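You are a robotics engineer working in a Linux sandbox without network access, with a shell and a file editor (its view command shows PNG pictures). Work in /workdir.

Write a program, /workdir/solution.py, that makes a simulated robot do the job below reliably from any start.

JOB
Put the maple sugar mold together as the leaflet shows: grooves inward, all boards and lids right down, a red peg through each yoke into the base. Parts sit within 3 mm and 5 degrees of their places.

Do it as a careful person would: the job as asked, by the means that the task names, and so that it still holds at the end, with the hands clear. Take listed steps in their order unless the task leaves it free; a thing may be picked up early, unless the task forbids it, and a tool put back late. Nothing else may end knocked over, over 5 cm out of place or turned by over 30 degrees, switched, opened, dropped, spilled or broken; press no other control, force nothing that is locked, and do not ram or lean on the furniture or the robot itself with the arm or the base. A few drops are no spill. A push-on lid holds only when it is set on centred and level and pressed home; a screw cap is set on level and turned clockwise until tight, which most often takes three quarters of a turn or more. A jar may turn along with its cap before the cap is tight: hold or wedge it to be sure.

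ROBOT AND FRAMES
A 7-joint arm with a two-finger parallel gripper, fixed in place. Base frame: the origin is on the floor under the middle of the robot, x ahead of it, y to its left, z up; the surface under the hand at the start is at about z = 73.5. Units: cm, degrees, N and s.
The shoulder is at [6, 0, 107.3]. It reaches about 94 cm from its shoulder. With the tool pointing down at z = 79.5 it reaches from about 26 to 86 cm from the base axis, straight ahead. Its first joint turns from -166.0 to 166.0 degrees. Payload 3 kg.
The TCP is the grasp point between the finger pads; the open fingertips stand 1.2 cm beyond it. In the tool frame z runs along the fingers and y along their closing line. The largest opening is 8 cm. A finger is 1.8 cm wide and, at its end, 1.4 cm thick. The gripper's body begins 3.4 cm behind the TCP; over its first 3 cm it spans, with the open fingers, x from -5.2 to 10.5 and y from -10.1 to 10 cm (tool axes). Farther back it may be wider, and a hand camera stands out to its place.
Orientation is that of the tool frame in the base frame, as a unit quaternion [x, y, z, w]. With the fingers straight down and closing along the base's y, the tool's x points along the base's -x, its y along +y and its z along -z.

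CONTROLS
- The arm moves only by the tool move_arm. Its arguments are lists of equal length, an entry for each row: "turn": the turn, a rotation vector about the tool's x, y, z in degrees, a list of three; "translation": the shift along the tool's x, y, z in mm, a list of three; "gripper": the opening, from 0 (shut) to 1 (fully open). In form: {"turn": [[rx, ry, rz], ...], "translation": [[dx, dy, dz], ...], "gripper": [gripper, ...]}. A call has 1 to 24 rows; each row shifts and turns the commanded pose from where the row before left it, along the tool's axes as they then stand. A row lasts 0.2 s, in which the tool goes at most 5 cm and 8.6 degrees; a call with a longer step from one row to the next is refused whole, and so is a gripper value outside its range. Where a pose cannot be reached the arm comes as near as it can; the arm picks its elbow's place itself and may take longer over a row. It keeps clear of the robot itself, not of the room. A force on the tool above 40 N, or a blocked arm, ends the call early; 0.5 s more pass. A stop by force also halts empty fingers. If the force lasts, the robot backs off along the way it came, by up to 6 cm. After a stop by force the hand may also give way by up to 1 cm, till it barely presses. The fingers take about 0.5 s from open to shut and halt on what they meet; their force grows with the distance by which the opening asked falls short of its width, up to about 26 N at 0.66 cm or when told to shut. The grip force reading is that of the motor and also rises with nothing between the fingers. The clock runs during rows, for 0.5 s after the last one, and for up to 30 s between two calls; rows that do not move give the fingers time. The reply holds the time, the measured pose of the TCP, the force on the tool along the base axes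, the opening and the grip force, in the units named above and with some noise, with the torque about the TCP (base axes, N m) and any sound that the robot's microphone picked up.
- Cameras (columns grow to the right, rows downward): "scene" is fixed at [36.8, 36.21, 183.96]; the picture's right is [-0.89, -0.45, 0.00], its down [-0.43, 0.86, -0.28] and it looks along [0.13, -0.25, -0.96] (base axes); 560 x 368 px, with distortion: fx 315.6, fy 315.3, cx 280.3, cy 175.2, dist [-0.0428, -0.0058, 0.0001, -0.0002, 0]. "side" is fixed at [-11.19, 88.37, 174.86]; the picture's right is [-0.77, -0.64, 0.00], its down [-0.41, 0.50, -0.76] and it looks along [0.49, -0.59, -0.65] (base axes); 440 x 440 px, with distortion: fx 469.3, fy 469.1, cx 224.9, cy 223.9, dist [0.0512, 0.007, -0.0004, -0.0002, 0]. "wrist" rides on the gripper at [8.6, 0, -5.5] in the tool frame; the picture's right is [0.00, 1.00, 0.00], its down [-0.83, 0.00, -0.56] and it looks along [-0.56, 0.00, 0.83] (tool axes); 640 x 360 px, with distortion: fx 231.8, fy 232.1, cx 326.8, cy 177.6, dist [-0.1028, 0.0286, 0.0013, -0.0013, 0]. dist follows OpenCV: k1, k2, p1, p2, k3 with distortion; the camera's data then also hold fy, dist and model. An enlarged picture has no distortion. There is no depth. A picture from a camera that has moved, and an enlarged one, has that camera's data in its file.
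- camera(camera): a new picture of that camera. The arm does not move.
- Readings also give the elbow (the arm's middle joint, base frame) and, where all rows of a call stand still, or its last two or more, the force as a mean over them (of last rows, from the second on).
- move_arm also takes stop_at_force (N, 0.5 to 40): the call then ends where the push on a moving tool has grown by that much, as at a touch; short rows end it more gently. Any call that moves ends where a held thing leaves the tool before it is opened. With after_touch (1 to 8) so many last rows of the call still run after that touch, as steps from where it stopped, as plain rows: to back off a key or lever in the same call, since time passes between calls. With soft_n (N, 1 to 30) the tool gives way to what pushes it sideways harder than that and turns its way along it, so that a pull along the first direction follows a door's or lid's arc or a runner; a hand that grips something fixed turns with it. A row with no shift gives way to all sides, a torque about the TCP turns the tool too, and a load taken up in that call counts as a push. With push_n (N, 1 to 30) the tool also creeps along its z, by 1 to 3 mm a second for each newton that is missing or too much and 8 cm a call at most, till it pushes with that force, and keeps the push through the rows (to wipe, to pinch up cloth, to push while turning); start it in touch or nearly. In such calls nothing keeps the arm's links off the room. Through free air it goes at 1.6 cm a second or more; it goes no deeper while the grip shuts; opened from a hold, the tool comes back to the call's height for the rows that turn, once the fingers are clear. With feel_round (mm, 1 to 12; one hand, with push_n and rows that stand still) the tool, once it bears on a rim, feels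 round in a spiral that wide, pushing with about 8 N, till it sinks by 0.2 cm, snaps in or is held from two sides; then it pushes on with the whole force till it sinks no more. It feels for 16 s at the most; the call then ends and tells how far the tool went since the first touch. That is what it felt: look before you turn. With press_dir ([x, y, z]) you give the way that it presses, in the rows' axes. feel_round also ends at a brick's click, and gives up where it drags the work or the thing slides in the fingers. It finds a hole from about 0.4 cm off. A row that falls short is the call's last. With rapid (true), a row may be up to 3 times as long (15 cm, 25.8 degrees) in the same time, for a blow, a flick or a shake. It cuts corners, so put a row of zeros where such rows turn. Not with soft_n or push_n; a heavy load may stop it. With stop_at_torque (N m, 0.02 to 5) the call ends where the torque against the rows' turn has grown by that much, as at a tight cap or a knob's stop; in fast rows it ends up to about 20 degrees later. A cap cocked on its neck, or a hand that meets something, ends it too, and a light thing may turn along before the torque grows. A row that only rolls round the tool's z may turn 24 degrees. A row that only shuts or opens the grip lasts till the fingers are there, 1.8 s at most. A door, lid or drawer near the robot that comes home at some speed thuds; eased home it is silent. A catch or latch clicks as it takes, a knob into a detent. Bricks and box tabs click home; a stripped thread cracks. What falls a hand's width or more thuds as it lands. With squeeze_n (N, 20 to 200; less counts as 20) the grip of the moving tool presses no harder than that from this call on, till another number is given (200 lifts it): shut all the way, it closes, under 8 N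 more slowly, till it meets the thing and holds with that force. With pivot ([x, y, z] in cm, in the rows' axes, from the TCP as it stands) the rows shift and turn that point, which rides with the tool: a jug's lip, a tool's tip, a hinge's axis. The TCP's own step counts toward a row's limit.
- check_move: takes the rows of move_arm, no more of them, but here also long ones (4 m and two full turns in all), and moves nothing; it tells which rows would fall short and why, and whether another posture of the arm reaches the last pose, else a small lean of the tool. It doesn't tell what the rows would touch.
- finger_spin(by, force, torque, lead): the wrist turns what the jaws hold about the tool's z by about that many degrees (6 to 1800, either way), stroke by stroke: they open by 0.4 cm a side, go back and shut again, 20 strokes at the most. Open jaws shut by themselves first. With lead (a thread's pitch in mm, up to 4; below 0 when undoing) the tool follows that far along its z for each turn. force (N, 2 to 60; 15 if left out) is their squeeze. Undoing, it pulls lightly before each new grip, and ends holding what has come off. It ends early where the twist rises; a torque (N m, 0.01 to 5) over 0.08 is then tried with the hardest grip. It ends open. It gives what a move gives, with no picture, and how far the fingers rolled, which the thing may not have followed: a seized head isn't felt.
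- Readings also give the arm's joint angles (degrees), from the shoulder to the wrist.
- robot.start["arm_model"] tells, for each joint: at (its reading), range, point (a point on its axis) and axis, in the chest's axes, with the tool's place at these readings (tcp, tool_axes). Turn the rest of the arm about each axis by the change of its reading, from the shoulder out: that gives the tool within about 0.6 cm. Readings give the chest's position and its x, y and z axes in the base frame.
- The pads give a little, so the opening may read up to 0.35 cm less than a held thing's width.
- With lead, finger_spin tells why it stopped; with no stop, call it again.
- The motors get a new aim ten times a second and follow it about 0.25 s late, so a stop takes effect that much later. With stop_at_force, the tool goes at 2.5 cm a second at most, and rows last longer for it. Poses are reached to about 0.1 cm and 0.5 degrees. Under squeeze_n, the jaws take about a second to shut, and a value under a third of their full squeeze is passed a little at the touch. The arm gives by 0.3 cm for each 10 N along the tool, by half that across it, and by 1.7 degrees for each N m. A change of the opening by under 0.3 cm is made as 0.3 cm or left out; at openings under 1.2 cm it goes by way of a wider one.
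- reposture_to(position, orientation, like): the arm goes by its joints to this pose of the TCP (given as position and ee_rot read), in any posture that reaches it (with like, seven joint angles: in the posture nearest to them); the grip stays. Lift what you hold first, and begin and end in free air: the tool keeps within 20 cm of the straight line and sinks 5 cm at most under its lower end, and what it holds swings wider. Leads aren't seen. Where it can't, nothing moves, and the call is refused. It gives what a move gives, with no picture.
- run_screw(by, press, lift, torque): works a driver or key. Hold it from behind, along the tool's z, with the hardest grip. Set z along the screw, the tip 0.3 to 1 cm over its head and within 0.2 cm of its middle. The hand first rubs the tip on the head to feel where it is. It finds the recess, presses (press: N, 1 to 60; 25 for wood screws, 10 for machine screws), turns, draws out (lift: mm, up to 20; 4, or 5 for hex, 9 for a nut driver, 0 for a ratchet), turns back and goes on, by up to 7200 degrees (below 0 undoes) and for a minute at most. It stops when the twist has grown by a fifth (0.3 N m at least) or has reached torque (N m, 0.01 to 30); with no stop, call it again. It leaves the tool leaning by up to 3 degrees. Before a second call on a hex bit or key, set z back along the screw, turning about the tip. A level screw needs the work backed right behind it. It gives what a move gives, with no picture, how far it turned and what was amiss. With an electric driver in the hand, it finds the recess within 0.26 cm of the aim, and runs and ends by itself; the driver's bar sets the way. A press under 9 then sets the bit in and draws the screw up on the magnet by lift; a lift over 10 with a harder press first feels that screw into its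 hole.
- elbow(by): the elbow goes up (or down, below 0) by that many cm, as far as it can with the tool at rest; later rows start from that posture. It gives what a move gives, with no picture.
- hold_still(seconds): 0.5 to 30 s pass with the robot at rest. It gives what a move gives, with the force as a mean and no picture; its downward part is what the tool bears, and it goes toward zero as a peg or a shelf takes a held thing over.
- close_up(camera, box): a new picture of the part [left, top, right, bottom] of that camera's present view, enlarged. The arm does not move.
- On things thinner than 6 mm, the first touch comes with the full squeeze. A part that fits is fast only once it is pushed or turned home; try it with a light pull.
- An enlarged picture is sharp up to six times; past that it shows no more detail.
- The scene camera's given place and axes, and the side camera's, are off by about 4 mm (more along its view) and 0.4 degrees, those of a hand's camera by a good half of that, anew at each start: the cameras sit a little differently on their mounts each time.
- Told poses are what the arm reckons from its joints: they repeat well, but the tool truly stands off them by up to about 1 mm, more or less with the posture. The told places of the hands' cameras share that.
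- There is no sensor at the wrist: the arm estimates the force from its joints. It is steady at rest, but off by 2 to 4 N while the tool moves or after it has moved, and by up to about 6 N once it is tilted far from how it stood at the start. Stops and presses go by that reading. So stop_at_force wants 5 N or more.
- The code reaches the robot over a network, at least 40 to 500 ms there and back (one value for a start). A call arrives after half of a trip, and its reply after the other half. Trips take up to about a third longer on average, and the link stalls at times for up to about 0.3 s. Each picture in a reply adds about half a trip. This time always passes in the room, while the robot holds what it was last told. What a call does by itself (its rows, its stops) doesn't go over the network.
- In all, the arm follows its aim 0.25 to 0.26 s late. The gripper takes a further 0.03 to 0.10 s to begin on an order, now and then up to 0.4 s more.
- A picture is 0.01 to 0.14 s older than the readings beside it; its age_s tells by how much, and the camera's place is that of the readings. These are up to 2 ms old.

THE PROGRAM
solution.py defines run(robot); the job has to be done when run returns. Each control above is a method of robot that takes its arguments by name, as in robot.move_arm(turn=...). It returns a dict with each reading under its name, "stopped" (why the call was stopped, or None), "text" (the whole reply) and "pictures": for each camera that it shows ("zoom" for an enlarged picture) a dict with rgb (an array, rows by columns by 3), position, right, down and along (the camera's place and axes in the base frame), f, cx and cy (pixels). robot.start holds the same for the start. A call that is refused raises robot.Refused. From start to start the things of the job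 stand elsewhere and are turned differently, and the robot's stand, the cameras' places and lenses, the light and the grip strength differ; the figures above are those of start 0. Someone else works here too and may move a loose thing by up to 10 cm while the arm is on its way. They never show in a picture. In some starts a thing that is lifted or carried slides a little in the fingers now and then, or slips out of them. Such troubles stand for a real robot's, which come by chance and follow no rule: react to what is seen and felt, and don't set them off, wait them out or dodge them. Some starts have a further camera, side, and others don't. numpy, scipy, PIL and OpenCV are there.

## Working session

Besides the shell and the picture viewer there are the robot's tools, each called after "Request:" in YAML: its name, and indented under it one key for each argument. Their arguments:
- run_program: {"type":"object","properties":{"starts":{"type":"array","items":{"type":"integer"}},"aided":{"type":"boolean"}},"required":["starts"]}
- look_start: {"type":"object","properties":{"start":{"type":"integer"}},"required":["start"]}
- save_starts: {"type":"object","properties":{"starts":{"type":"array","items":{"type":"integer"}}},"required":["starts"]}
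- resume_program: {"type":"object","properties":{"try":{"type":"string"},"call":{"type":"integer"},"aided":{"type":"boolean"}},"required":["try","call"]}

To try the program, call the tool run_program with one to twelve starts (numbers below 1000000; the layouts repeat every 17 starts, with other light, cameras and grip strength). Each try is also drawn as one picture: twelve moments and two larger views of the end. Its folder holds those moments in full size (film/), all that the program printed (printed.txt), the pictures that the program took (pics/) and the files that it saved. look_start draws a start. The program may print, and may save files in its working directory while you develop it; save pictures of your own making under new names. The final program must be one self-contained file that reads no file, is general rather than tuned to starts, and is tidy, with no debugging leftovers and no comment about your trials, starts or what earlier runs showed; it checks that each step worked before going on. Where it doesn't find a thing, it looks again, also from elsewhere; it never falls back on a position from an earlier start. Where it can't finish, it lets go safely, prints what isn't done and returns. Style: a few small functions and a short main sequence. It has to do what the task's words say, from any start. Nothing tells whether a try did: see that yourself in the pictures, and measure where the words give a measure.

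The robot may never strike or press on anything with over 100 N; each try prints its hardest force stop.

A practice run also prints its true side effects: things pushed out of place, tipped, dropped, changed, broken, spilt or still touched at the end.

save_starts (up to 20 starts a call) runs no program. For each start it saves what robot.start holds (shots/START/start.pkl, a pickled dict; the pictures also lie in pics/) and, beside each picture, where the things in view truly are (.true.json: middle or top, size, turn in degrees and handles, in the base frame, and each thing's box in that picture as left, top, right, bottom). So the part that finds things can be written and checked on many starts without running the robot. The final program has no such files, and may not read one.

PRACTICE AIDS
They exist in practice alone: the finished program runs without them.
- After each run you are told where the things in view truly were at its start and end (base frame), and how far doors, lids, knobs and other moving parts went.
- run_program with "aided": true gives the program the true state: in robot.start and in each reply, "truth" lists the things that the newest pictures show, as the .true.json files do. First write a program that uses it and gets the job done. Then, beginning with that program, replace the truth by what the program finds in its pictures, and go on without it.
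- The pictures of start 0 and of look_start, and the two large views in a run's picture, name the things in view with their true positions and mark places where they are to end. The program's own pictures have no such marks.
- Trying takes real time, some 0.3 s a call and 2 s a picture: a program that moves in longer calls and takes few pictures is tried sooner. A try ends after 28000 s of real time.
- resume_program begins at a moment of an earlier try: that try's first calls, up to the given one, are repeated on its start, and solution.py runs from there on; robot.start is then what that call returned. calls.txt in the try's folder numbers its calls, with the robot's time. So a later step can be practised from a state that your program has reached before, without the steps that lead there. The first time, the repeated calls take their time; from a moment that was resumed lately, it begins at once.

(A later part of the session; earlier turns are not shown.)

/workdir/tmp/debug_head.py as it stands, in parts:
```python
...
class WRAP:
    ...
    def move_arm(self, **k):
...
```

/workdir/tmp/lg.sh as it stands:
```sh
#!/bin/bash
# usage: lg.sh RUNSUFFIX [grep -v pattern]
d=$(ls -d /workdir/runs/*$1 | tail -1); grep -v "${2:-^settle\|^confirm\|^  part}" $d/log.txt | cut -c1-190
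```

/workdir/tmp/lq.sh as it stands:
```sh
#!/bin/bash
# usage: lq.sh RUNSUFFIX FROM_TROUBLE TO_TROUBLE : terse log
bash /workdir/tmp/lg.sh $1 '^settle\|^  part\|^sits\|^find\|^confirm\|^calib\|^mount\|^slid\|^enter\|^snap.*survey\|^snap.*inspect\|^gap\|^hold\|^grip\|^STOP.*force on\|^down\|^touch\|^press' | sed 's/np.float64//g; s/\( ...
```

```bash
cd /workdir; sed -n 1,300p src/p8_job*
```

```text
# ---------------------------------------------------------------- choosing grips

# Pairs of faces by which a part can be turned over: the axis across them, their distance and a point between them.
PINCHES = {
    SIDE: [(2, 5.6, (x, -0.1, 2.8)) for x in np.linspace(-10.4, 10.4, 9)]
    + [(1, 1.3, (x, 0, z)) for x in (0, 7.8, -7.8) for z in (0.9, 4.7)],
    CROSS: [(0, 5.6, (0, 0, z)) for z in (0.7, 2.4, 4.1)] + [(2, 4.8, (x, 0, 2.4)) for x in (-2.1, 0, 2.1)]
    + [(1, 0.8, (x, 0, z)) for x in (-2, 0, 2) for z in (0.8, 2.4, 4)],
    YOKE: [(2, 1.4, (x, 0, 2.5)) for x in (0, 2.2, -2.2)] + [(2, 3.2, (x, 0, 1.6)) for x in (-4.4, 4.4)]
    + [(1, 1.6, (x, 0, 2.5)) for x in (0, 2, -2, 4.2, -4.2)],
    PEG: [(1, 1.8, (0, 0, 7.5)), (1, 0.8, (0, 0, 4))],
    LID: [(0, 6.2, (0, y, 1.15)) for y in (-1.8, 0, 1.8)] + [(1, 5, (x, 0, 1.15)) for x in (-2.4, 0, 2.4)]
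    + [(axis, 1.8, (0, 0, 3)) for axis in (0, 1)]}


@functools.cache
def grips(kind):
    """Ways to hold a part for setting it in, cheapest first.

    Each is a cost, the tool's pose in the part's frame, and the roll that the fingers give the part as they close.
    """
    offsets = {SIDE: (0, 2.6, 5.2, 7.8, 10.4), YOKE: (0, 2, 3.5)}.get(kind, (0,))
    rolls = {SIDE: (0, 3, 6), YOKE: (0, 5, 10), LID: (0, 5, 10)}.get(kind, (0,))
    leans = (0, 8, 15, 22, 30, 38) + (45, 52, 60) * (kind is PEG)
    offsets, rolls, leans = (sorted({*values, *(-v for v in values)}) for values in (offsets, rolls, leans))
    found = []
    for x, spin, lean in itertools.product(offsets, range(0, 360, 30 if kind in (LID, PEG) else 180), leans):
        grip = shift(x, 0, kind.grip_z + 0.01 * abs(lean) * (kind in (YOKE, LID))) @ turn(z=spin) @ DOWN @ turn(y=lean)
        if not collides([(BODY, grip)], [(kind.shape, STILL)], 0.1):
            found += [(abs(x) / 5 + (roll / 8) ** 2 + (lean / 20) ** 2 + 0.3 * (spin % 90 > 0), grip,
                       turn(*roll * turn(z=spin)[:3, 0])) for roll in rolls]
    return sorted(found, key=lambda option: option[0])


@functools.cache
def turning_grips(kind):
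    """Ways to hold a part for turning it over: the width held and the tool's pose in the part's frame."""
    axes = (turn(z=-90), STILL, turn(x=90))
    found = [(width, shift(*point) @ axes[axis] @ half @ turn(y=angle) @ shift(z=-depth) @ turn(x=roll))
             for axis, width, point in PINCHES[kind] for half in HALF_TURN for angle in np.arange(0, 360, 7.5)
             for depth, roll in [(0, 0), (0.7, 0)] + [(0, 5), (0, -5)] * (kind is SIDE and width > 5)]
    return [(width, grip) for width, grip in found
            if not collides(hand_at(grip, width + 0.6), [(kind.shape, STILL)], 0.2)]


@functools.cache
def stances(kind):
    """The ways a part can be set down, each with the number of turns that it is then away from upright.

    From those that are well tilted it topples onto a face; a side board on end leans a little toward its thin foot.
    """
    def both(x=0, y=0):
        return [turn(x, y), turn(-x, -y)]

    on_end = [turn(x=0.45 * (kind is SIDE)) @ rotation for rotation in both(y=90)]
    by_turns = {PEG: [[], both(y=90) + both(y=120)], LID: [[STILL] + both(x=42) + both(y=38), both(x=90) + both(y=90)]}
    by_turns = by_turns.get(kind, [[STILL] + [DOWN] * (kind is CROSS), on_end, both(x=90)])
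    return [(left, resting(kind.shape, rotation)) for left, some in enumerate(by_turns) for rotation in some]


def off_table(tool, opening):
    """The tool, raised as far as its fingertips need to clear the table."""
    return raised(tool, np.clip(TABLE + 0.2 - lowest(hand_at(tool, opening)[1:]), 0, 1.25))


def has_room(tool, opening, others, margin):
    hand = hand_at(tool, opening)
    return lowest(hand[:1]) > TABLE + 0.6 and lowest(hand) > TABLE + 0.15 and not collides(hand, others, margin)


def opening_for(tool, width, others):
    """How wide the fingers can be opened to take a part with the tool here; 0 if they cannot get at it."""
    for opening in np.minimum(width + np.array([2.4, 1.3]), 8) if reachable(tool) and reachable(backed(tool, 7)) else ():
        taking = off_table(tool, opening)
        if has_room(taking, opening, others, 0.3) and has_room(backed(taking, 6), opening, others, 0.3):
            return opening
    return 0


def ways_in(scene, part, grip, seats):
    """Cost, seat and turn of each way to set in a part that is held with this grip."""
    kind, others, loose = part.kind, scene.solids(part), scene.solids(part, *scene.base.members())
    for seat, same in itertools.product(seats, kind.same):
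        pose = scene.base.pose @ BASE.seats[seat][1] @ same
        if reachable(pose @ grip) and has_room(raised(pose @ grip, 0.8), kind.width + 1, others, 0.2) \
                and not collides([(kind.shape, raised(pose, height)) for height in (0, 2, 5)], loose, 0):
            yield strain(pose @ grip) + 1e-3 * RANDOM.random(), seat, same


def best_pick(scene, parts, seats):
    """The least cost of getting one of these parts into a seat, and the arguments of the pick that has it."""
    kind, least, best = BASE.seats[seats[0]][0], np.inf, None
    for (cost, grip, roll), part in itertools.product(grips(kind), parts):
        if cost > least:
            break
        tool, others = part.pose @ roll @ grip, scene.solids(part)
        cost += strain(tool) + scene.doubt(tool)
        if cost < least and (opening := opening_for(tool, kind.width, others)):
            held = inv(part.pose @ roll) @ off_table(tool, opening)
            cost += min((way[0] for way in ways_in(scene, part, held, seats)), default=np.inf)
            if cost < least:
                least, best = cost, (part, grip, roll, kind.width, opening)
    return least, best


def free_poses(scene, part, stance, grip, width):
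    """Cost and pose of ways to set the part down on the bare table with this grip, the best first."""
    shape, others = part.kind.shape, scene.solids(part)
    places, options = table_grid(1)[scene.room > 2], []
    for yaw in range(0, 360, 15):
        pose = turn(z=yaw) @ stance
        outline = apply(pose, shape.points[::len(shape.points) // 60])
        room = charted(scene.room, places[:, None] + outline).min(1)
        toppling = places[:, None] + np.outer((1, -1), pose[:3, 1]) * outline[:, 2].max()
        costs = abs(norm(places[:, :2], axis=1) - 62) / 10 + charted(scene.beyond, toppling).sum(1) / 2 \
            + np.where(room > 1.2, 4 / (room + 1), np.inf)
        for _ in range(5):
            if costs.min(initial=np.inf) < np.inf:
                place = places[costs.argmin()]
                options.append((costs.min() + strain(shift(*place) @ pose @ grip), shift(*place) @ pose))
                costs[norm(places - place, axis=1) < 7] = np.inf
    for cost, pose in sorted(options, key=lambda option: option[0]):
        if opening_for(pose @ grip, width, others) and not collides([(shape, pose)], others, 1.5):
            yield cost, pose


def turning_options(part):
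    """Cost, turns left, grip, width, hold and stance of each way to set a part down anew."""
    for spin, (width, grip) in itertools.product(PEG.same[:6] if part.kind is PEG else [STILL], turning_grips(part.kind)):
        tool = part.pose @ spin @ grip
        if tool[2, 2] < -0.3 and abs(tool[2, 1]) < 0.7 and reachable(tool):
            held = inv(part.pose) @ off_table(tool, width + 1.3)
            cost = strain(tool) + 0.3 * RANDOM.random() + abs(held[0, 3]) / 5 + abs(tool[2, 1]) / 0.15
            for left, stance in stances(part.kind):
                down = raised(stance, TABLE) @ inv(spin) @ held
                if down[2, 2] < 0.05 and abs(down[2, 1]) < 0.1 and backed(down, 22)[2, 3] > TABLE + 11 \
                        and has_room(down, width + 1.3, [], 0):
                    yield cost + 12 * left + 8.4 * (1 + down[2, 2]), left, spin @ grip, width, held, stance @ inv(spin)


def possible_turns(scene, parts):
    """The turning options for which the fingers can get at the part, cheapest first, each with part and opening."""
    options = [(*option, part) for part in parts for option in turning_options(part)]
    for option in sorted(options, key=lambda option: option[0] + scene.doubt(option[-1].pose @ option[2])):
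        _, _, grip, width, _, _, part = option
        if opening := opening_for(part.pose @ grip, width, scene.solids(part)):
            yield *option, opening


def effort(scene, part, pose, seats):
    """About what it would cost to get the part into a seat if it lay in this pose."""
    actual, part.pose = part.pose, righted(part.kind, pose)
    cost = best_pick(scene, [part], seats)[0]
    if cost == np.inf:
        cost = 10 + next(possible_turns(scene, [part]), [60])[0]
    part.pose = actual
    return cost


def best_turn(scene, parts, seats, most):
    """The arguments of a pick, and the pose to set the part down in, that leave it at most so many turns from upright."""
    tried, plans = [], []
    for cost, left, grip, width, held, stance, part, opening in possible_turns(scene, parts):
        if left <= most and tried.count(left) < 6 and all(left <= plan[1] for plan in plans):
            tried.append(left)
            for more, pose in itertools.islice(free_poses(scene, part, stance, held, width), 20):
                rest = effort(scene, part, toppled(part.kind.shape, pose), seats)
                if rest < 60:
                    total = cost + scene.doubt(part.pose @ grip) + more + rest
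                    plans.append((total, left, (part, grip, STILL, width, opening), pose))
    return min(plans, key=lambda plan: plan[0])[2:] if plans else None


def best_drag(scene, part, seats):
    """The pose of the shut fingers on top of a part, and the way to pull it to where it can be got at."""
    shape, others = part.kind.shape, scene.solids(part)
    ray = part.middle + np.outer(np.arange(-3, 16, 0.05), UP)
    top = ray[shape.holds(apply(inv(part.pose), ray), 0.5)][-1] - 0.5 * UP
    tools = [posed(top + 1.3 * UP, spin, 0, -lean) for lean in (0, 15, 30, 45) for spin in range(0, 180, 30)]
    drags = []
    for distance, angle in itertools.product((3, 6, 10, 15), heading(part.pose[:, 0]) + np.arange(0, 360, 30)):
        ways = [turn(z=angle)[:3, 0] * d for d in np.arange(distance + 1)]
        pose = shift(*ways[-1]) @ part.pose
        if collides([(shape, shift(*way + 0.2 * UP) @ part.pose) for way in ways[1:]], others, -0.1) \
                or charted(scene.beyond, apply(pose, shape.middle)) > 1:
            continue
        for tool in tools:
            if all(reachable(shift(*way) @ tool) and has_room(shift(*way) @ tool, 0, others, 0.3) for way in ways[::3]):
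                free = min(charted(scene.room, apply(pose, shape.middle)), 6)
                cost = effort(scene, part, pose, seats) + abs(norm(pose[:2, 3]) - 60) / 4 - free / 2
                drags.append((cost + 3 * RANDOM.random(), tool, ways[-1]))
                break
    return min(drags, key=lambda drag: drag[0])[1:] if drags else None


# ---------------------------------------------------------------- the job

class Job:
    def __init__(self, robot):
        self.arm, self.scene, self.surveys = Arm(robot), Scene(), 0
        camera = robot.start["pictures"]["scene"]
        eye, sight = np.array(camera["position"]), np.array(camera["along"])
        self.ahead = azimuth(eye + sight * (TABLE - eye[2]) / sight[2])

    def go(self, goal):
        self.arm.travel(goal, self.scene.solids())

    def look_at(self, points, spin, lean=0):
        """A close view of these points, with the hand at this spin and leaning outward as far as it must."""
        place = (points.min(0) + points.max(0)) / 2
        for distance, outward in itertools.product((23, 30, 37), (0, 15, 30, 45)):
            tool = posed(place, spin, 0, -outward) @ turn(y=lean) @ shift(*distance * np.array([0.3, 0, -0.95]) - MOUNT[:3, 3])
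            solids = self.arm.solids(tool)
            if reachable(tool) and lowest(solids) > TABLE + 3 and not collides(solids, self.scene.solids(), 2):
                self.go(tool)
                return [self.arm.look(points)]
        return []

    def look_at_mold(self, *spins_and_leans):
        base = self.scene.base
        broadside = np.clip(wrap(heading(base.pose[:, 1]) - azimuth(base.middle) + 45, 180) - 45, -75, -15)
        corners = apply(base.pose, base.whole.corners)
        return [view for spin, lean in spins_and_leans for view in self.look_at(corners, broadside + spin, lean)]

    def survey(self):
        """Views of the whole table, from other places each time."""
        swing, radius = ((0, 58), (-12, 52), (12, 62))[self.surveys % 3]
        middle = self.ahead + swing * (1 if self.scene.base in self.scene.things else 3)
        self.surveys += 1
        if not self.arm.load:
            self.arm.gripper = 1.0
        views = []
        for angle in np.array([-45, -15, 15, 45]) * (1 if azimuth(self.arm.pose[:, 3]) < middle else -1):
            self.go(posed(apply(turn(z=middle + angle), (radius, 0, 4.7)) + SHOULDER, 0, 0, 18))
            views.append(self.arm.look())
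        return views

    def calibrate(self):
        """Find how the wrist camera sits, from several views of the base."""
        base = self.scene.base
        fits = [Fit([view], BASE.shape, base.pose, [0.4, 0.4, 0.3, 0.4, 0.4, 1], self.scene.solids(base))
                for view in self.look_at_mold((0, 0), (0, -18), (90, 0), (180, 0), (180, 15))]
        for f in fits: LOG('calib', f.support, f.moved)
        if len(fits) < 4 or any(fit.support < SEEN for fit in fits):
            raise Trouble("the base is not where it was")
        mount = calibrated_mount(fits)
        poses = [fit.views[0].tool @ mount @ inv(fit.views[0].camera) @ fit.pose for fit in fits]
        LOG('spread', [round(apart(BASE.shape, poses[0], pose), 2) for pose in poses])
        if max(apart(BASE.shape, poses[0], pose) for pose in poses) > 0.6:
            raise Trouble("the views of the base do not agree")
        self.arm.mount = mount
        LOG('mount', six_of(inv(MOUNT) @ self.arm.mount))

    def inspect(self):
        """Look at the mold from both sides; a part that does not sit right counts as lost."""
        scene, views = self.scene, self.look_at_mold((0, -6), (180, -6))
        SNAP('inspect', scene, views)
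        if scene.confirm(scene.base, views, LOOSE) < HALF_HIDDEN:
            raise Trouble("the base is not where it was")
        for seat in sorted(scene.base.parts, reverse=True):
            if not scene.sits_right(seat, views):
                del scene.base.parts[seat]

    def seek(self, kind, mishap):
        """Find a lost part: look from close by at its likeliest places and where it was lost. True if it is found."""
        scene, checked = self.scene, []
        seats = [scene.base.pose @ BASE.seats[seat][1] for seat in scene.open_seats()]
        guesses = [(merit - norm(pose[:2, 3] - mishap) / 150, 6, pose) for merit, pose in scene.fallen(kind, scene.views, seats)]
        guesses.append((0.4, 12, shift(*mishap, TABLE) @ resting(kind.shape, STILL)))
        for m, spread, pose in sorted(guesses, key=lambda guess: -guess[0]):
            place = apply(pose, kind.shape.middle)
            if len(checked) < 4 and all(norm(place - other) > 4 for other in checked):
                checked.append(place)
                around = np.r_[apply(pose, kind.shape.corners), place + spread * np.diag([1, 1, 0]), place - spread * np.diag([1, 1, 0])]
                views = [view for spin in (0, 90, 180) for view in self.look_at(around, spin)]
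                merit, pose = scene.fallen(kind, views, [pose])[0] if views else (0, STILL)
                LOG('seek', kind.name, m, place, merit, six_of(pose)); SNAP('seek', scene, views, kind); [DRAW(v, kind.shape, pose, scene.solids()) for v in views]
                if merit > 0.45:
                    scene.adopt(kind, pose)
                    return True
        return False

    def take_stock(self):
        """Find out afresh where everything is and what is done."""
        arm, scene, mishap = self.arm, self.scene, self.arm.pose[:2, 3]
        views = self.survey()
        scene.update(views, arm.load)
        if scene.base not in scene.things:
            raise Trouble("the base is not in sight")
        self.ahead = azimuth(scene.base.middle)
        if arm.mount is MOUNT:
            self.calibrate()
            for view in views:
                view.camera = view.tool @ arm.mount
            scene.update(views, arm.load)
        if scene.base.parts:
            self.inspect()
        while scene.open_seats() and not arm.load:
            kind = BASE.seats[scene.open_seats()[0]][0]
```

```bash
cd /workdir; sed -n 301,600p src/p8_job*; cat src/p9_main.py; cat tmp/debug_head.py
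```

```text
            if not scene.lacks(kind, None) or not self.seek(kind, mishap):
                break

    def pick(self, part, grip, roll, width, opening):
        arm, scene, kind = self.arm, self.scene, part.kind
        LOG('=== pick', kind.name, six_of(part.pose), 'grip', six_of(grip @ DOWN), six_of(roll)[3], width, opening, np.array(posture(part.pose @ roll @ grip)), arm.reply['clock'])
        scene.failed.append(part.pose @ roll @ grip)
        arm.gripper = opening / 8
        self.go(backed(off_table(part.pose @ roll @ grip, opening), 7))
        views = [arm.look(part.corners)]
        sigmas = [LOOSE * (1, 1, 1, 1, 1, kind is not PEG) + 1e-3] * int(part.upright) + [SEATED * 1.5]
        if not any(scene.confirm(part, views, sigma) > SEEN for sigma in sigmas):
            raise Trouble(f"the {kind.name} is not where it was")
        aim = levelled(kind, part.pose) @ roll
        goal = off_table(aim @ grip, opening)
        arm.move(backed(goal, 3))
        if arm.move(goal, 0.5, stop_at_force=8):
            arm.settle(goal, np.zeros((1, 3)), 0.06)
        elif norm((arm.pose - goal)[:3, 3]) > 1.2:
            raise Trouble(f"the hand met something on its way to the {kind.name}")
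        arm.set_opening(0)
        LOG('grip', arm.opening, arm.reply['finger_force'], arm.reply['wrist_force'])
        if abs(arm.opening - width + 0.05) > 0.25:
            arm.set_opening(opening)
            raise Trouble(f"the grip on the {kind.name} failed")
        slip = six_of(inv(arm.pose) @ aim @ grip) * (1, 0, 1, 0, 1, kind is LID and part.upright)
        arm.load = Thing(kind, step(slip) @ inv(grip))
        rack = next((thing for thing in scene.things if part in thing.parts.values()), None)
        scene.remove(part)
        scene.failed.pop()
        if rack and rack.kind is SIDE_RACK:
            self.draw_in(rack)
        way = (aim[:3, 2] if part.upright else UP) * (4.5 if kind is PEG else 2)
        arm.move(shift(*way) @ arm.pose, 0.5)
        INJECT(self)

    def draw_in(self, rack):
        """With one side board gripped in the rack, pull the rack in until the other one is within reach too."""
        for board in rack.parts.values():
            inward = board.pose[:3, 1] * np.sign(board.pose[:3, 1] @ (SHOULDER - board.middle))
            for distance in np.arange(0, 4.3, 0.7):
                pull = shift(*inward * distance)
                if any(reachable(pull @ board.pose @ roll @ grip) for cost, grip, roll in grips(SIDE) if cost < 2.2):
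                    break
            if distance:
                LOG('drag', distance)
                if not self.arm.move(pull @ self.arm.pose, 0.3, stop_at_force=15):
                    raise Trouble("the rack does not slide")
                self.arm.move(shift(*-0.05 * inward) @ self.arm.pose)
                rack.move_to(pull @ rack.pose)

    def measure_hold(self):
        """Find where the part sits in the fingers. Gives how far it has slid, or None if it is not seen there."""
        load, before = self.arm.load, self.arm.load.pose
        view = self.arm.look(apply(self.arm.pose, load.corners))
        view.hand, roll, twist = view.hand[:-1], 2 if self.arm.opening > 3 else 0.4, 3 if load.kind is LID else 0.3

        def fitted(x, z, pitch, wide):
            return Fit([view], load.kind.shape, view.tool @ shift(x, 0, z) @ turn(y=pitch) @ before,
                       [0.3 * wide, 0.03, 0.45 * wide, roll, 3 * wide, twist], pivot=view.tool)

        fit = fitted(0, 0, 0, 1)
        LOG('hold', fit.support, fit.count, fit.moved, self.arm.opening); DRAW(view, load.kind.shape, fit.pose, [])
        if fit.support > 0.55:
            load.pose = inv(view.tool) @ fit.steadied([0.05, 0.03, 0.04, 0.3, 0.3, 0.15 + twist / 6])
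        else:
            slides = itertools.product((0, -1.3, 1.3, -2.6, 2.6), (0, 0.9), (0, -15, 15, -30, 30))
            fit = max([fit] + [fitted(*slide, 2) for slide in slides], key=lambda f: min(f.support, SEEN) * f.share * f.count)
            LOG('wide hold', fit.support, fit.count, six_of(inv(view.tool) @ fit.pose @ inv(before))); DRAW(view, load.kind.shape, fit.pose, [])
            if fit.support < 0.45:
                return None
            load.pose = inv(view.tool) @ fit.pose
        return apart(load.kind.shape, before, load.pose)

    def let_go(self, spread):
        """Open the fingers, draw back, and give the part where it now is."""
        arm, part = self.arm, self.arm.load
        arm.load, part.pose = None, arm.pose @ part.pose
        arm.set_opening(arm.opening + spread)
        arm.move(backed(arm.pose, 6), 1)
        return part

    def set_down(self, pose):
        """Stand or lay the held part on the table in this pose. False if it has slid too far in the fingers for that."""
        arm = self.arm
        LOG('=== set down', six_of(pose), np.array(posture(pose @ inv(arm.load.pose))))
        self.go(raised(pose, 5) @ inv(arm.load.pose))
        if self.measure_hold() and not opening_for(pose @ inv(arm.load.pose), arm.opening, self.scene.solids()):
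            return False
        arm.settle(raised(pose, 1.5) @ inv(arm.load.pose), apply(arm.load.pose, arm.load.kind.shape.corners[[0, 7]]), 0.1)
        arm.move(raised(arm.pose, -1.9), 0.2, stop_at_force=6)
        LOG('down', six_of(inv(pose) @ arm.pose @ arm.load.pose), arm.reply['wrist_force'], arm.reply['joint angles'])
        part = self.let_go(1.3)
        self.scene.things.append(Thing(part.kind, righted(part.kind, toppled(part.kind.shape, pose))))
        return True

    def put_aside(self):
        """Set the held part down somewhere: as near to upright as it goes, else leaning."""
        load = self.arm.load
        for lean in (None, 55, -55, 30, -30, 0):
            level = [stance for _, stance in stances(load.kind)]
            for stance in level if lean is None else [resting(load.kind.shape, DOWN @ turn(y=lean) @ load.pose)]:
                for _, pose in itertools.islice(free_poses(self.scene, load, stance, inv(load.pose), self.arm.opening), 1):
                    if self.set_down(pose):
                        return

    def measure_mold(self, kind):
        """Find where the base is, and how the parts that form the seat for this kind stand on it."""
        scene, base = self.scene, self.scene.base
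        view = self.arm.look(apply(base.pose, base.whole.corners))
        if scene.confirm(base, [view], NUDGED) <= SEEN:
            raise Trouble("the base is not where it was")
        plays = {SIDE: [0.07, 0.06, 0.02, 0.7, 0.05, 0.15], CROSS: [0.06, 0.06, 0.02, 0.5, 0.2, 0.8],
                 YOKE: [0.1, 0.1, 0.03, 0.3, 0.3, 1]}
        for seat, part in base.parts.items():
            if part.kind in {SIDE: (), CROSS: (SIDE,), YOKE: (SIDE,), PEG: (YOKE,), LID: (SIDE, CROSS)}[kind]:
                fit = Fit([view], part.kind.shape, base.pose @ BASE.seats[seat][1], plays[part.kind], scene.solids(part))
                if fit.support > 0.5:
                    part.pose = fit.pose
                    LOG('  part', seat, fit.support, fit.count, fit.moved)

    def seat_pose(self, seat):
        """The seat's pose, following the parts that form it."""
        base, (kind, nominal) = self.scene.base, BASE.seats[seat]
        x = nominal[0, 3]

        def follow(index, y, z):
            return apply(inv(base.pose) @ base.parts[index].pose @ inv(BASE.seats[index][1]), (x, y, z))

        middle, angle = (x, 0), 0
        if kind is PEG:
            middle = follow(seat - 2, 0, 7.8)
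        elif kind is not SIDE:
            right, left = follow(0, -2.9, 7.2), follow(1, 2.9, 7.2)
            middle, angle = (right + left) / 2, heading(left - right) - 90
        if kind is LID:
            middle[0], angle = (follow(seat - 9, 0, 7.2) + follow(seat - 8, 0, 7.2))[0] / 2, angle / 2
        return base.pose @ shift(*middle[:2]) @ turn(z=angle) @ shift(-x) @ nominal

    def lead_in(self, target, marks, end):
        """Dip the thin end of a side board into its slot, bring it to the outer corner, and lower the rest."""
        arm = self.arm

        def tool(along, across, height, pitch):
            tip = target @ shift(end * (14 + along), across, height)
            return tip @ turn(y=end * pitch) @ shift(-end * 14) @ inv(arm.load.pose)

        arm.move(tool(-0.45, 0.2, 1.6, 13))
        arm.settle(tool(-0.45, 0.2, 1.0, 13), marks, 0.08)
        arm.move(raised(arm.pose, -0.7), 0.1, stop_at_force=6)
        for along, pitch in ((-0.3, 13), (-0.1, 6), (0.08, 2.8), (0.08, 0)):
            if not arm.stopped:
                arm.move(tool(along, -0.1, 0.25, pitch), 0.3, stop_at_force=8)
                LOG('slid', (apply(inv(target) @ arm.pose, marks) * 10).round(1).tolist(), arm.reply['wrist_force'])

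    def lower_into(self, target, seat, end):
        """Lower the held part into its seat. True if it went right down."""
        arm, load, kind = self.arm, self.arm.load, self.arm.load.kind
        marks = apply(load.pose, np.outer((1, -1), (*kind.foot, 0)))
        above = raised(target, kind.entry + 0.15) @ inv(load.pose)
        if kind is SIDE:
            self.lead_in(target, marks, end)
        else:
            arm.move(raised(above, 0.6))
            arm.settle(above, marks, 0.035)
            arm.move(raised(arm.pose, -1.2 if kind is PEG else -0.5), 0.1, stop_at_force=6)
        LOG('enter', (apply(inv(target) @ arm.pose, marks) * 10).round(1).tolist(), arm.reply['wrist_force'])
        if kind is PEG and not arm.stopped:
            hole = (self.scene.base.pose @ BASE.seats[seat][1])[:3, 3]
            over_hole = shift(*hole - target[:3, 3] + 1.3 * UP) @ target @ inv(load.pose)
            if arm.move(over_hole, 0.3, stop_at_force=7):
                arm.settle(over_hole, marks, 0.05)
        last = 0.5 if kind is YOKE else -0.45
        if not arm.stopped:
            arm.move(raised(arm.pose, last - (arm.pose @ load.pose - target)[2, 3]), 0.2, stop_at_force=7)
        gap = (apply(arm.pose, marks)[:, 2] - target[2, 3]).mean()
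        LOG('gap', gap, (apply(inv(target) @ arm.pose, marks) * 10).round(1).tolist(), arm.reply['wrist_force'], arm.reply['wrist_torque'])
        if gap < (0.72 if kind is YOKE else 0.33):
            return True
        arm.move(raised(arm.pose, above[2, 3] + 0.6 - arm.pose[2, 3]), 0.5)
        return False

    def release(self, seat):
        """Let go of a part in its seat and see that it stays there."""
        arm, base, held = self.arm, self.scene.base, Thing(self.arm.load.kind, self.arm.load.pose)
        base.parts[seat] = Thing(held.kind, self.seat_pose(seat))
        self.let_go(1.0)
        views = [arm.look(apply(base.pose, base.whole.corners))]
        if self.scene.confirm(base, views, NUDGED) <= SEEN or not self.scene.sits_right(seat, views):
            arm.set_opening(0)
            if abs(arm.opening - held.kind.width) < 0.3:
                arm.load = held
                del base.parts[seat]
            raise Trouble(f"the {held.kind.name} does not sit right")

    def insert(self, seats):
        """Set the held part into one of these seats."""
        arm, scene, kind = self.arm, self.scene, self.arm.load.kind
        for attempt in range(5 if kind is BASE.seats[seats[0]][0] else 0):
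            ways = list(ways_in(scene, arm.load, inv(arm.load.pose), seats))
            if not ways:
                break
            _, seat, same = min(ways)
            LOG('=== insert', seat, arm.reply['clock'])
            lookout = raised(scene.base.pose @ BASE.seats[seat][1], kind.entry + 2.5) @ same @ inv(arm.load.pose)
            self.go(raised(lookout, 8.5) @ shift(5) if kind is SIDE else lookout)
            slid = self.measure_hold()
            if slid is None or slid > 1.5:
                continue
            self.measure_mold(kind)
            end = (-1) ** attempt * (1 if inv(arm.load.pose)[0, 3] > 0 else -1)
            for hop in range(2):
                jitter = shift(*RANDOM.normal(size=2) * (0.06 if kind is PEG else 0.03) * (attempt + hop))
                if self.lower_into(self.seat_pose(seat) @ same @ jitter, seat, end):
                    return self.release(seat)
        self.put_aside()
        raise Trouble(f"the {kind.name} does not go in")

    def drag(self, part, tool, way):
        """Press the shut fingers lightly on a part and pull it along."""
        arm = self.arm
        LOG('=== drag', part.kind.name, six_of(part.pose), way, np.array(posture(tool)))
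        arm.gripper = 0.0
        self.go(raised(tool, 2.5))
        if not arm.move(raised(tool, -1.2), 0.2, stop_at_force=6):
            LOG('touch', (arm.pose - tool)[2, 3], arm.reply['wrist_force'])
            press = dict(push_n=8, press_dir=(-arm.pose[2, :3]).tolist())
            arm.follow([], rest=4, **press)
            LOG('press', (arm.pose - tool)[2, 3], arm.reply['wrist_force'])
            arm.move(shift(*way) @ arm.pose, 0.5, **press)
            LOG('dragged', (arm.pose - tool)[:3, 3], arm.reply['wrist_force'])
        arm.move(raised(arm.pose, 4))
        self.scene.remove(part)

    def fetch(self, seats):
        """Pick up a part for one of these seats; one that has fallen may have to be turned or pulled clear first."""
        scene, kind = self.scene, BASE.seats[seats[0]][0]
        spare = scene.spare(kind)
        for parts in ([part for part in spare if not part.upright], spare):
            cost, pick = best_pick(scene, parts, seats)
            awkward = [part for part in parts if cost > 4 and not (pick and part.upright)]
            if turning := best_turn(scene, awkward, seats, 0 if pick else 2):
                self.pick(*turning[0])
                return self.set_down(turning[1]) or self.put_aside()
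            if pick:
                return self.pick(*pick)
        for part in spare:
            if drag := best_drag(scene, part, seats):
                self.drag(part, *drag)
                raise Trouble(f"the {kind.name} had to be pulled clear")
        raise Trouble(f"no {kind.name} can be got at")

    def assemble(self):
        for _ in range(2 * len(BASE.seats) + 8):
            if seats := self.scene.open_seats():
                (self.insert if self.arm.load else self.fetch)(seats)

    def back_off(self):
        if self.arm.pose[2, 3] < TRAVEL_LEVEL + 5:
            self.arm.move(raised(self.arm.pose, 5) if self.arm.load else backed(self.arm.pose, 5), 1)

    def leave(self):
        """Set down what is held and take the hand up and away."""
        self.back_off()
        if self.arm.load:
            self.put_aside()
        self.go(posed(SHOULDER + (50, 0, 5), 0, 0, 0))



def run(robot):
    robot = WRAP(robot)
    job = Job(robot)
    try:
        for _ in range(PATIENCE):
            try:
                job.back_off()
                job.take_stock()
                if not job.scene.open_seats():
                    break
                job.assemble()
            except (Trouble, robot.Refused) as trouble:
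                LOG('TROUBLE', trouble, job.arm.reply['clock']); print(int(job.arm.reply['clock']), len(job.scene.base.parts), trouble)
            except Enough:
                break
        job.leave()
        print('done', len(job.scene.base.parts), job.arm.reply['clock'])
    finally:
        FLUSH()

_LOG, _PICS, _SNAPS = [], [], []
np.set_printoptions(precision=2, suppress=True, linewidth=200)
def LOG(*a):
    _LOG.append(' '.join('%.2f' % x if isinstance(x, (float, np.floating)) else ' '.join(str(x).split()) for x in a))
def DRAW(view, shape, pose, others):
    if not _PICS or _PICS[-1][0] is not view:
        _PICS.append((view, np.clip(view.rgb[..., ::-1] * 1.4, 0, 255).astype(np.uint8)))
    _LOG[-1] += ' #%d' % (len(_PICS) - 1)
    for u in view.pixels(visible_edges(view, shape, pose, others)[0]):
        cv2.circle(_PICS[-1][1], tuple(int(x) for x in u * 16), 9, (0, 255, 0), -1, cv2.LINE_AA, 4)
def SNAP(what, scene, views, kind=None):
    _SNAPS.append(dict(what=what, kind=kind and kind.name, tint=scene.tint,
        views=[(cv2.imencode('.png', v.rgb.astype(np.uint8))[1], v.tool, v.camera, v.f, v.centre, norm((v.hand[1][1] - v.hand[2][1])[:3, 3])) for v in views],
        things=[(t.kind.name, t.pose, {s: p.pose for s, p in t.parts.items()}) for t in scene.things]))
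    LOG('snap', len(_SNAPS) - 1, what)
def FLUSH():
    open('log.txt', 'w').write('\n'.join(_LOG) + '\n')
    import pickle
    pickle.dump(_SNAPS, open('snaps.pkl', 'wb'))
    pickle.dump([cv2.imencode('.jpg', im)[1] for _, im in _PICS], open('overlays.pkl', 'wb'))
class Enough(Exception):
    pass
class WRAP:
    """own fault injection: opens the fingers in a row of the move after a pick"""
    def __init__(self, robot):
        self._r, self.drop, self.n = robot, None, {}
        self.rng = np.random.default_rng(int(abs(robot.start['position'][0]) * 100) + SEED)
    def __getattr__(self, name):
        return getattr(self._r, name)
    def move_arm(self, **k):
        if self.drop is None:
            return self._r.move_arm(**k)
        (row, w), self.drop = self.drop, None
        row = min(row, len(k['turn']) - 2)
        k = dict(turn=k['turn'][:row + 2], translation=k['translation'][:row + 2], gripper=[0.0] * row + [min(1, (w + 0.8) / 8)] * 2)
        self._r.move_arm(**k)
        r = self._r.move_arm(turn=[[0, 0, 0]] * 5, translation=[[0, 0, 0]] * 5, gripper=[k['gripper'][-1]] * 2 + [0.0] * 3)
        LOG('INJECTED', row, r['position'])
        return r
def INJECT(job):
    w, arm = job.arm.robot, job.arm
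    name = arm.load.kind.name
    n = w.n[name] = w.n.get(name, 0) + 1
    if STOP_AT == name: raise Enough()
    if n in TIP.get(name, ()):
        pose = next(free_poses(job.scene, arm.load, resting(arm.load.kind.shape, STILL), inv(arm.load.pose), arm.opening))[1]
        tool = raised(pose, 4) @ inv(arm.load.pose) @ turn(x=w.rng.choice([-35, 35]))
        job.go(tool); arm.set_opening(7); arm.move(raised(arm.pose, 8)); LOG('TIPPED'); arm.set_opening(0)
    elif n in DROP.get(name, ()) or w.rng.random() < CHANCE:
        w.drop = (int(w.rng.integers(*ROWS)), arm.opening)
```

```bash
cd /workdir/tmp; bash lq.sh 019_start6 | head -70
```

```text
spread [(0.0), (0.1), (0.1), (0.0), (0.0)]
pick side [ 69.3 44.5 74.3 0 0.0 -95.1] grip [ 0 0 4.7 0 0 180 ] 0.0 1.3 3.7 [49.7 0.0 0.0] 65.0
insert 1 79.3
INJECTED 8 [64.0, 31.4, 91.2]
TROUBLE the side fell out of the fingers 83.7
seek side 0.8 [60.6 34.5 74.2] 0.8 [ 63.5 34.0 74.1 62.6 -78.0 -78.8]
snap 3 seek #1 #2 #3
pick side [ 63.5 34.0 74.1 62.8 -78.4 -78.4] grip [ 0 -0.1 2.8 0 132.7 121.6] 0.0 5.6 8.0 [45.0 3.5 3.5] 129.6
set down [ 71.4 28.4 87.5 47.0 -80.7 46.3] [122.1 -75.7 -47.5]
route 0.0 13.5 6 [3, 7, 25, 5, 3]
pick side [ 71.3 28.4 87.5 46.7 -80.9 46.7] grip [ 0.3 0 5.3 0 30 0 ] 0.0 1.3 3.7 [ 39.1 37.8 -46.5] 183.7
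route 0.0 12.0 6 [3, 5, 30, 4, 3]
TROUBLE the side is not where it was 196.4
route 0.0 0.0 6 [3, 4, 23, 1, 3]
seek side 0.7 [67.5 21.2 78.8] 0.7 [ 70.0 19.7 78.7 60.5 -87.4 -97.1]
snap 5 seek #7 #8 #9
pick side [ 70.0 19.7 78.7 60.5 -87.4 -97.1] grip [ -0.3 0.5 2.8 29.5 -110.4 -110.4 ] 0.0 5.6 8.0 [ 41.4 -13.3 16.2] 251.9
set down [ 69.9 -2.9 87.5 -100.8 42.2 101.1] [ 46.2 43.2 -41.3]
route 0.0 0.0 12 [5, 3, 15, 7, 5]
pick side [ 69.9 -3.0 87.5 -100.8 41.7 100.8] grip [ 0 0 4.7 -35.1 0 176.5] 0.0 1.3 3.7 [-45.2 -47.9 -47.5] 310.0
route 0.0 0.0 6 [3, 4, 35, 4, 3]
TROUBLE the side is not where it was 326.6
route 0.0 0.0 6 [3, 4, 27, 1, 3]
seek side 0.7 [60.6 3.8 76.0] 0.9 [ 58.5 1.9 75.7 -75.4 40.5 -32.7]
snap 7 seek #13 #14 #15
pick side [ 58.5 1.9 75.7 -75.4 40.5 -32.7] grip [ -0.3 -0.7 2.8 -29.5 -110.4 110.4 ] 0.0 5.6 6.9 [126.3 -14.0 -17.7] 380.2
set down [ 71.4 28.4 87.5 90.8 51.9 -90.4] [-52.5 -48.0 -36.7]
route 0.0 15.0 6 [3, 7, 40, 4, 3]
pick side [ 71.5 28.3 87.5 90.7 52.3 -90.7] grip [ -8.1 0 5.3 -46.5 0 173.8] 0.0 1.3 3.7 [ 39.2 37.9 -46.4] 444.4
route 0.0 0.0 6 [3, 4, 33, 4, 3]
TROUBLE the side is not where it was 457.1
route 0.0 0.0 6 [3, 4, 23, 1, 3]
seek side 0.4 [65.8 18.5 76.3 ] 0.1 [ 73.1 17.1 81.8 -104 -143.8 4.6]
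snap 9 seek #19 #20 #21
seek side 0.3 [73.5 17.3 75.3] 0.9 [ 77.4 18.6 76.6 -59.4 -82.4 82.4]
snap 10 seek #22 #23 #24
pick side [ 77.4 18.6 76.6 -59.6 -82.4 82.4] grip [ 7.8 -0.7 2.8 89.8 5.8 5.8] 0.0 5.6 8.0 [87.4 -7.4 0.3] 533.8
set down [ 67.4 -1.4 87.5 -23.1 -87.8 -23.8] [ 60.7 72.3 -40.6]
route 0.0 0.0 12 [5, 1, 17, 9, 7]
pick side [ 67.4 -1.3 87.5 -23.5 -87.7 -23.5] grip [ 8.2 0 5.2 0 37.5 0 ] 0.0 1.3 3.7 [-31.3 -27.3 -44.8] 582.3
route 0.0 0.0 6 [4, 5, 36, 3, 3]
STOP stopped in row 4: the held thing left the tool [-0.8, -1.4, -0.2] [58.2, 4.1, 100.2] 595.7
TROUBLE the arm was stopped on its way 595.7
route 0.0 0.0 6 [3, 3, 20, 1, 3]
seek side 0.4 [58.2 4.1 76.3 ] 0.1 [ 65.1 12.7 82.4 26.8 -136.7 -52.0]
snap 12 seek #27 #28 #29
seek side 0.0 [86.8 13 78.7] 0.1 [ 86.1 16.3 80.2 127.9 125.7 -10.7]
snap 13 seek #30 #31 #32
seek side 0.0 [62.5 10.4 77.9] 0.1 [62.7 18.8 75.9 21.3 0.1 9.2]
snap 14 seek #33 #34 #35
seek side 0 [61.4 16.2 78.2] 0.1 [60.7 16.5 75.3 3.5 -1.3 9.3]
snap 15 seek #36 #37 #38
pick side [74.7 44.1 74.3 -0.1 0.0 86.0] grip [ 0 0 4.7 0 -8 0 ] -3.0 1.3 3.7 [53.4 4.5 -7.1] 726.3
insert 1 749.5
TROUBLE no side can be got at 772.5
seek side 0.4 [60.9 9.9 76.3 ] 0.1 [62.8 18.8 75.7 22.9 1.1 9.2]
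snap 18 seek #44 #45 #46
seek side 0.0 [61.7 16.4 77.9] 0.0 [ 61.1 16.4 75.6 0.9 1.4 -170.5 ]
snap 19 seek #47 #48 #49
seek side -0.1 [53.7 69.9 77.8 ] 0.1 [ 53.0 73.3 73.1 -68.3 0.2 0.1]
snap 20 seek #50 #51 #52
seek side -0.1 [58.9 68.7 79.1] 0.0 [ 56.2 69.7 79.2 -152.2 -0.1 -0.1]
snap 21 seek #53 #54 #55
TROUBLE no side can be got at 918.2
seek side 0.4 [55.3 64.1 76.3 ] 0.1 [ 56.3 71.9 74.1 -84.9 0 0.1]
snap 24 seek #57 #58 #59
seek side 0.1 [61.8 69.8 76.2] 0.0 [ 59.8 73.2 79 0.1 179.5 -8.2]
snap 25 seek #60 #61 #62
seek side 0.0 [66.8 69.2 77.7] 0.1 [ 68.2 71.3 79.1 0.1 178.3 21.0]
snap 26 seek #63 #64 #65
```

```bash
cd /workdir/tmp; bash lq.sh 019_start15 | head -50; echo; bash lq.sh 019_start10 | head -60
```

```text
spread [(0.0), (0.1), (0.0), (0.0), (0.0)]
pick side [ 67.1 45.7 74.2 0.0 0 -91.0] grip [ 0 0 4.7 0 0 180 ] 0.0 1.3 3.7 [52.1 0 -0.0] 75.3
insert 1 92.3
INJECTED 6 [63.4, 39.2, 91.0]
TROUBLE the side fell out of the fingers 97.2
seek side 0.8 [60.9 43.3 74.0] 0.8 [ 63.6 43.1 74.1 64.8 -75.5 -75.5 ]
snap 3 seek #1 #2 #3
pick side [ 63.6 43.1 74.1 65.0 -75.5 -75.5] grip [ 5.2 -0.1 2.8 0 132.7 121.6] 0.0 5.6 8.0 [46 3.4 3.6 ] 151.0
set down [ 63.4 -1.6 87.5 23.8 -87.6 23.1] [117.1 -79.8 -40.8]
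route 0.0 18.0 6 [3, 8, 28, 5, 4]
pick side [ 63.3 -1.5 87.5 23.5 -87.7 23.5] grip [ 7.8 0 4.7 0 30 0 ] 6.0 1.3 3.7 [ 40.5 39.0 -45.5] 212.6
route 0.0 0.0 12 [9, 10, 24, 7, 6]
STOP stopped in row 23: the held thing left the too [-0.1, 2.2, -0.5] [52.3, 11.8, 93.8] 218.5
TROUBLE the arm was stopped on its way 218.5
route 0.0 0.0 6 [3, 2, 26, 1, 3]
seek side 0.8 [47.0 17.8 75.9 ] 0.8 [ 49.8 17.6 75.8 72.1 -69.3 -77.3]
snap 5 seek #6 #7 #8
pick side [ 49.8 17.6 75.8 72.1 -69.3 -77.3] grip [ -0.3 0.5 2.8 29.5 -110.4 -110.4 ] 0.0 5.6 8.0 [ 61.7 -20.5 11.1] 284.2
set down [ 63.4 9.6 87.5 -110.4 30.0 110.6] [ 49.1 45.2 -39.1]
route 0.0 15.0 6 [3, 7, 15, 4, 3]
pick side [ 63.3 9.5 87.5 -110.4 29.5 110.4 ] grip [ -0.3 0 5.3 -46.5 0 173.8] 0.0 1.3 3.7 [-42.9 -40.9 -43.9 ] 349.5
route 0.0 0.0 6 [3, 4, 35, 4, 3]
TROUBLE the side is not where it was 366.2
route 0.0 12.0 6 [3, 4, 24, 1, 3]
seek side 0.4 [53.5 15.2 76.3 ] 0.9 [ 43.8 14.9 74.2 -88.9 21.6 -21.3]
snap 7 seek #12 #13 #14
pick side [ 43.8 14.9 74.1 -88.1 21.4 -21.4] grip [ 0.3 -0.7 2.8 87.7 23.5 23.5] 0.0 5.6 8.0 [-51.0 23.3 18.8] 428.1
set down [ 63.9 -3.9 87.5 -34.8 -85.1 -35.5] [ 47.7 44.7 -40.5]
route 0.0 15.0 6 [3, 8, 30, 4, 3]
pick side [ 64.0 -3.9 87.5 -35.1 -84.9 -35.1] grip [ 0.2 0 5.3 0 22.5 0 ] 0.0 1.3 3.7 [-44.8 -47.6 -47.8] 502.4
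route 0.0 0.0 6 [3, 4, 36, 4, 3]
set down [62 7 73.5 0 0 45 ] [ 37.7 -13.8 17.9]
route 0.0 16.5 6 [3, 4, 25, 5, 3]
wide hold 0.7 126 [0 0 -0.1 0.0 0.3 0.2] #18
pick side [62 7 73.5 0 0 45 ] grip [ 0 0 4.7 0 0 0 ] 0.0 1.3 3.7 [37.8 0 0 ] 552.2
insert 0 564.3
pick side [72.5 45.6 74.2 -0.1 0 88.8] grip [ 0 0 4.7 0 0 0 ] -3.0 1.3 3.7 [54.3 -1.8 -2.4] 594.1
insert 1 610.6
pick cross [ 44.2 40.3 74.1 0.2 0.0 135.0] grip [ 0 0 3.7 0 0 0 ] 0.0 0.8 2.1 [88.5 0.1 0.1 ] 655.5
set down [62 5 73.5 0 0 45 ] [39.8 -0.2 0.3 ]

spread [(0.0), (0.0), (0.0), (0.0), (0.0)]
pick side [72.2 42.3 74.3 -0.1 0 89.2] grip [ 0 0 4.7 0 0 0 ] 0.0 1.3 3.7 [56.6 -0.1 -0.0] 66.2
insert 0 80.3
INJECTED 10 [64.6, 23.7, 91.4]
TROUBLE the side fell out of the fingers 85.2
seek side 0.7 [70.5 25.5 76.5] 0.8 [68.1 26.9 76.4 78.4 46.6 46.6]
snap 3 seek #1 #2 #3
pick side [ 66.8 42.4 74.2 -0.1 -0.1 -91.2] grip [ 0 0 4.7 0 0 180 ] 0.0 1.3 3.7 [53.8 -0.1 0.0] 132.1
set down [ 62 -3 73.5 0 0 -135 ] [48.1 0 0.0]
pick side [68.1 26.9 76.4 78.4 46.6 46.6] grip [ 2.6 -0.1 2.8 -93.6 18.6 -17.0] 0.0 5.6 8.0 [ 38.0 -19.9 14.4] 191.7
set down [ 61.9 2.9 87.5 35.4 -84.7 34.8] [-49.2 -52.3 -41.7]
route 0.0 16.5 6 [3, 8, 27, 4, 3]
pick side [ 61.9 3.0 87.5 35.1 -84.9 35.1] grip [ 0 0 4.7 0 22.5 0 ] 0.0 1.3 3.7 [ 45.2 47.9 -47.4] 237.6
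route 0.0 0.0 6 [3, 4, 38, 4, 3]
TROUBLE the arm was stopped on its way 251.4
route 0.0 0.0 6 [4, 4, 21, 1, 3]
miss [-1 6.4 -0.2 1.6 0.5 -5.5] ((0.0), (-3.3e-17), (17.9)) [163.4, -53.6, -93.3, 76.4, -45.8, 111.1, 27.9]
TROUBLE the arm fell short 273.8
seek side 0.6 [56.9 -0.8 75.5] 0.8 [55.1 1.2 75.0 78.8 32.0 29.9]
snap 5 seek #8 #9 #10
pick side [ 62.0 -3.2 73.6 0.0 0 -132.8] grip [ 0 0 4.7 0 0 180 ] 0.0 1.3 3.7 [50.4 0 -0.0] 325.0
insert 0 347.4
pick side [55.1 1.2 75.0 78.8 32.0 29.9] grip [ 0 -0.1 2.8 -83.8 16.6 -18.1] 0.0 5.6 8.0 [ 38.9 -17.7 19.1] 371.9
set down [ 74.4 32.4 87.5 47.0 -80.7 46.3] [-50.7 -50.3 -44.3 ]
route 0.0 13.5 6 [3, 7, 29, 4, 3]
pick side [ 74.3 32.4 87.5 46.7 -80.9 46.7] grip [ 8.1 0 5.3 0 30 0 ] 0.0 1.3 3.7 [ 36.9 36.1 -47.9] 418.0
route 0.0 0.0 6 [3, 4, 33, 4, 3]
TROUBLE the side is not where it was 430.5
route 0.0 0.0 6 [3, 4, 22, 1, 3]
seek side 0.4 [68.6 22.6 76.3 ] 0.9 [ 66.1 14.7 79.1 -60.0 70.5 -42.0]
snap 8 seek #19 #20 #21
pick side [ 66.1 14.7 79.1 -60.0 70.5 -42.0] grip [ 0 -0.1 2.8 -29.5 -110.4 110.4 ] 0.0 5.6 8.0 [89.7 -7.3 -0.1 ] 500.2
set down [ 65.9 6.9 87.5 100.8 41.3 -100.5] [-50.0 -46.4 -38.9]
route 0.0 0.0 12 [5, 1, 30, 7, 5]
pick side [ 66.0 6.9 87.5 100.8 41.7 -100.8] grip [ -0.3 0 5.3 -46.5 0 173.8] 0.0 1.3 3.7 [ 41.8 39.9 -44.7] 561.6
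route 0.0 0.0 6 [3, 4, 34, 4, 3]
set down [62 -1 73.5 0 0 0 ] [181.0 0.5 -29.9]
route 0.0 16.5 6 [3, 4, 29, 5, 3]
pick side [62 -1 73.5 0 0 0 ] grip [ 0 0 4.7 0 0 0 ] 0.0 1.3 3.7 [ 1.0 0 0 ] 602.1
insert 1 620.2
pick cross [ 57.7 52.7 74.1 -0.3 0 -18.4 ] grip [ 0 0 3.7 0 0 180 ] 0.0 0.8 2.1 [116.0 -0.1 0.2] 643.0
miss [ -8.8 -5.5 1.6 0.1 0.2 -34.3] ((116.0), (-0.1), (0.2)) [163.7, -90.4, -89.8, 91.3, -90.1, 90.7, -52.3]
TROUBLE the arm fell short 654.6
pick cross [ 56.5 48.7 74.0 -0.3 0.0 -18.6] grip [ 0 0 3.7 0 0 180 ] 0.0 0.8 2.1 [117.3 -0.1 0.2] 696.3
set down [ 62 -1 73.5 0 0 -90 ] [91.0 0.0 0 ]
```

```bash
cd /workdir/runs/019_start6; ls; head -3 calls.txt | cut -c1-200; awk '$0 ~ /1[5-9][0-9]\.[0-9]/' calls.txt | cut -c1-120 | head -50; grep -n "^down\|^hold\|^wide\|^settle" log.txt | head -24 | cut -c1-200
```

```text
calls.txt
film
film.png
log.txt
overlays.pkl
pics
printed.txt
snaps.pkl
solution.py
1 3.0 s move_arm
2 4.1 s hold_still
3 4.2 s close_up
60 155.0 s move_arm
61 156.4 s move_arm
62 157.5 s hold_still
63 157.6 s close_up
64 158.7 s move_arm
65 160.7 s move_arm
66 162.1 s move_arm
67 163.7 s move_arm
68 169.2 s move_arm
69 173.8 s move_arm
70 174.9 s hold_still
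71 175.0 s close_up
72 176.1 s move_arm
73 176.9 s move_arm
74 177.7 s move_arm
75 180.5 s move_arm
76 181.9 s move_arm
77 183.7 s move_arm
78 190.1 s move_arm
79 195.3 s move_arm
80 196.4 s hold_still
81 196.5 s close_up
52:settle 0 [[0.0, 0.5]]
82:settle 0 [[0.2, 0.2]]
86:hold 0.95 226 [ 0.04 0. -0.02 -0.16 -0.22 -0.27] 5.57 #5
87:settle 3 [[0.8, -0.1], [-0.0, -0.9]]
89:down [-0.07 0. 0.04 -0.21 0.11 0.06] [-2.7, -1.3, 0.4] [28.5, 46.6, 11.8, 102.5, -109.7, 87.2, -32.6]
121:settle 1 [[0.2, 0.2]]
125:hold 0.84 220 [ 0.06 0.03 0.04 -0.31 -0.17 0.01] 5.59 #11
126:settle 1 [[-0.5, 0.7], [0.5, -0.8]]
128:down [-0.06 -0.05 0.04 -0.02 -0.32 -0.03] [0.1, -1.4, -0.3] [-78.1, 71.1, 64.2, 128.9, -36.2, -1.8, -53.4]
161:settle 1 [[-0.4, -0.3]]
165:hold 0.86 75 [-0.06 0.02 0.25 -0.32 0.26 -0.06] 5.57 #17
166:settle 2 [[0.6, -0.0], [-0.7, 0.0]]
168:down [-0.12 -0.01 0.05 -0.09 0.05 0.11] [-1.5, -1.2, 0.0] [87.4, 66.0, -65.6, 113.8, -17.2, 11.1, 98.6]
202:settle 0 [[0.4, 0.4]]
206:hold 1.00 82 [ 0.06 0.02 0.04 -0.39 -0.59 -0.27] 5.57 #26
207:settle 7 [[0.5, -0.1], [-0.2, 0.9]]
209:down [-0. -0.01 0.01 0.16 0.19 -0.11] [-0.1, -0.4, -0.2] [-14.7, 22.6, -4.6, 125.0, 96.0, 79.4, -146.9]
249:settle 3 [[-0.4, 0.4]]
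252:hold 0.89 98 [-0.01 0.03 0.14 0.03 0.61 -0.21] 1.30 #40
254:settle 1 [[-0.1, 0.2], [-0.3, 0.4]]
```

```bash
cd /workdir; cat > solution.py <<'EOF'
import numpy as np
def show(tag, r):
    t = [x for x in r.get('truth', []) if 'side' in str(x.get('name'))]
    print(tag, r['clock'], r['grip_width'], [{k: v for k, v in x.items() if k not in ('box',)} for x in t][:3])
def run(robot):
    show('start', robot.camera(camera='scene'))
    Z = [[0, 0, 0]]
    robot.move_arm(turn=Z * 3, translation=Z * 3, gripper=[6.87 / 8] * 3)
    show('opened', robot.camera(camera='scene'))
    robot.hold_still(seconds=2)
    show('waited', robot.camera(camera='scene'))
    robot.move_arm(turn=Z * 7, translation=[[0, 0, -60 / 7]] * 7, gripper=[6.87 / 8] * 7)
    show('backed', robot.camera(camera='scene'))
    robot.hold_still(seconds=2)
    show('waited', robot.camera(camera='scene'))
EOF
```

```text
(no output)
```

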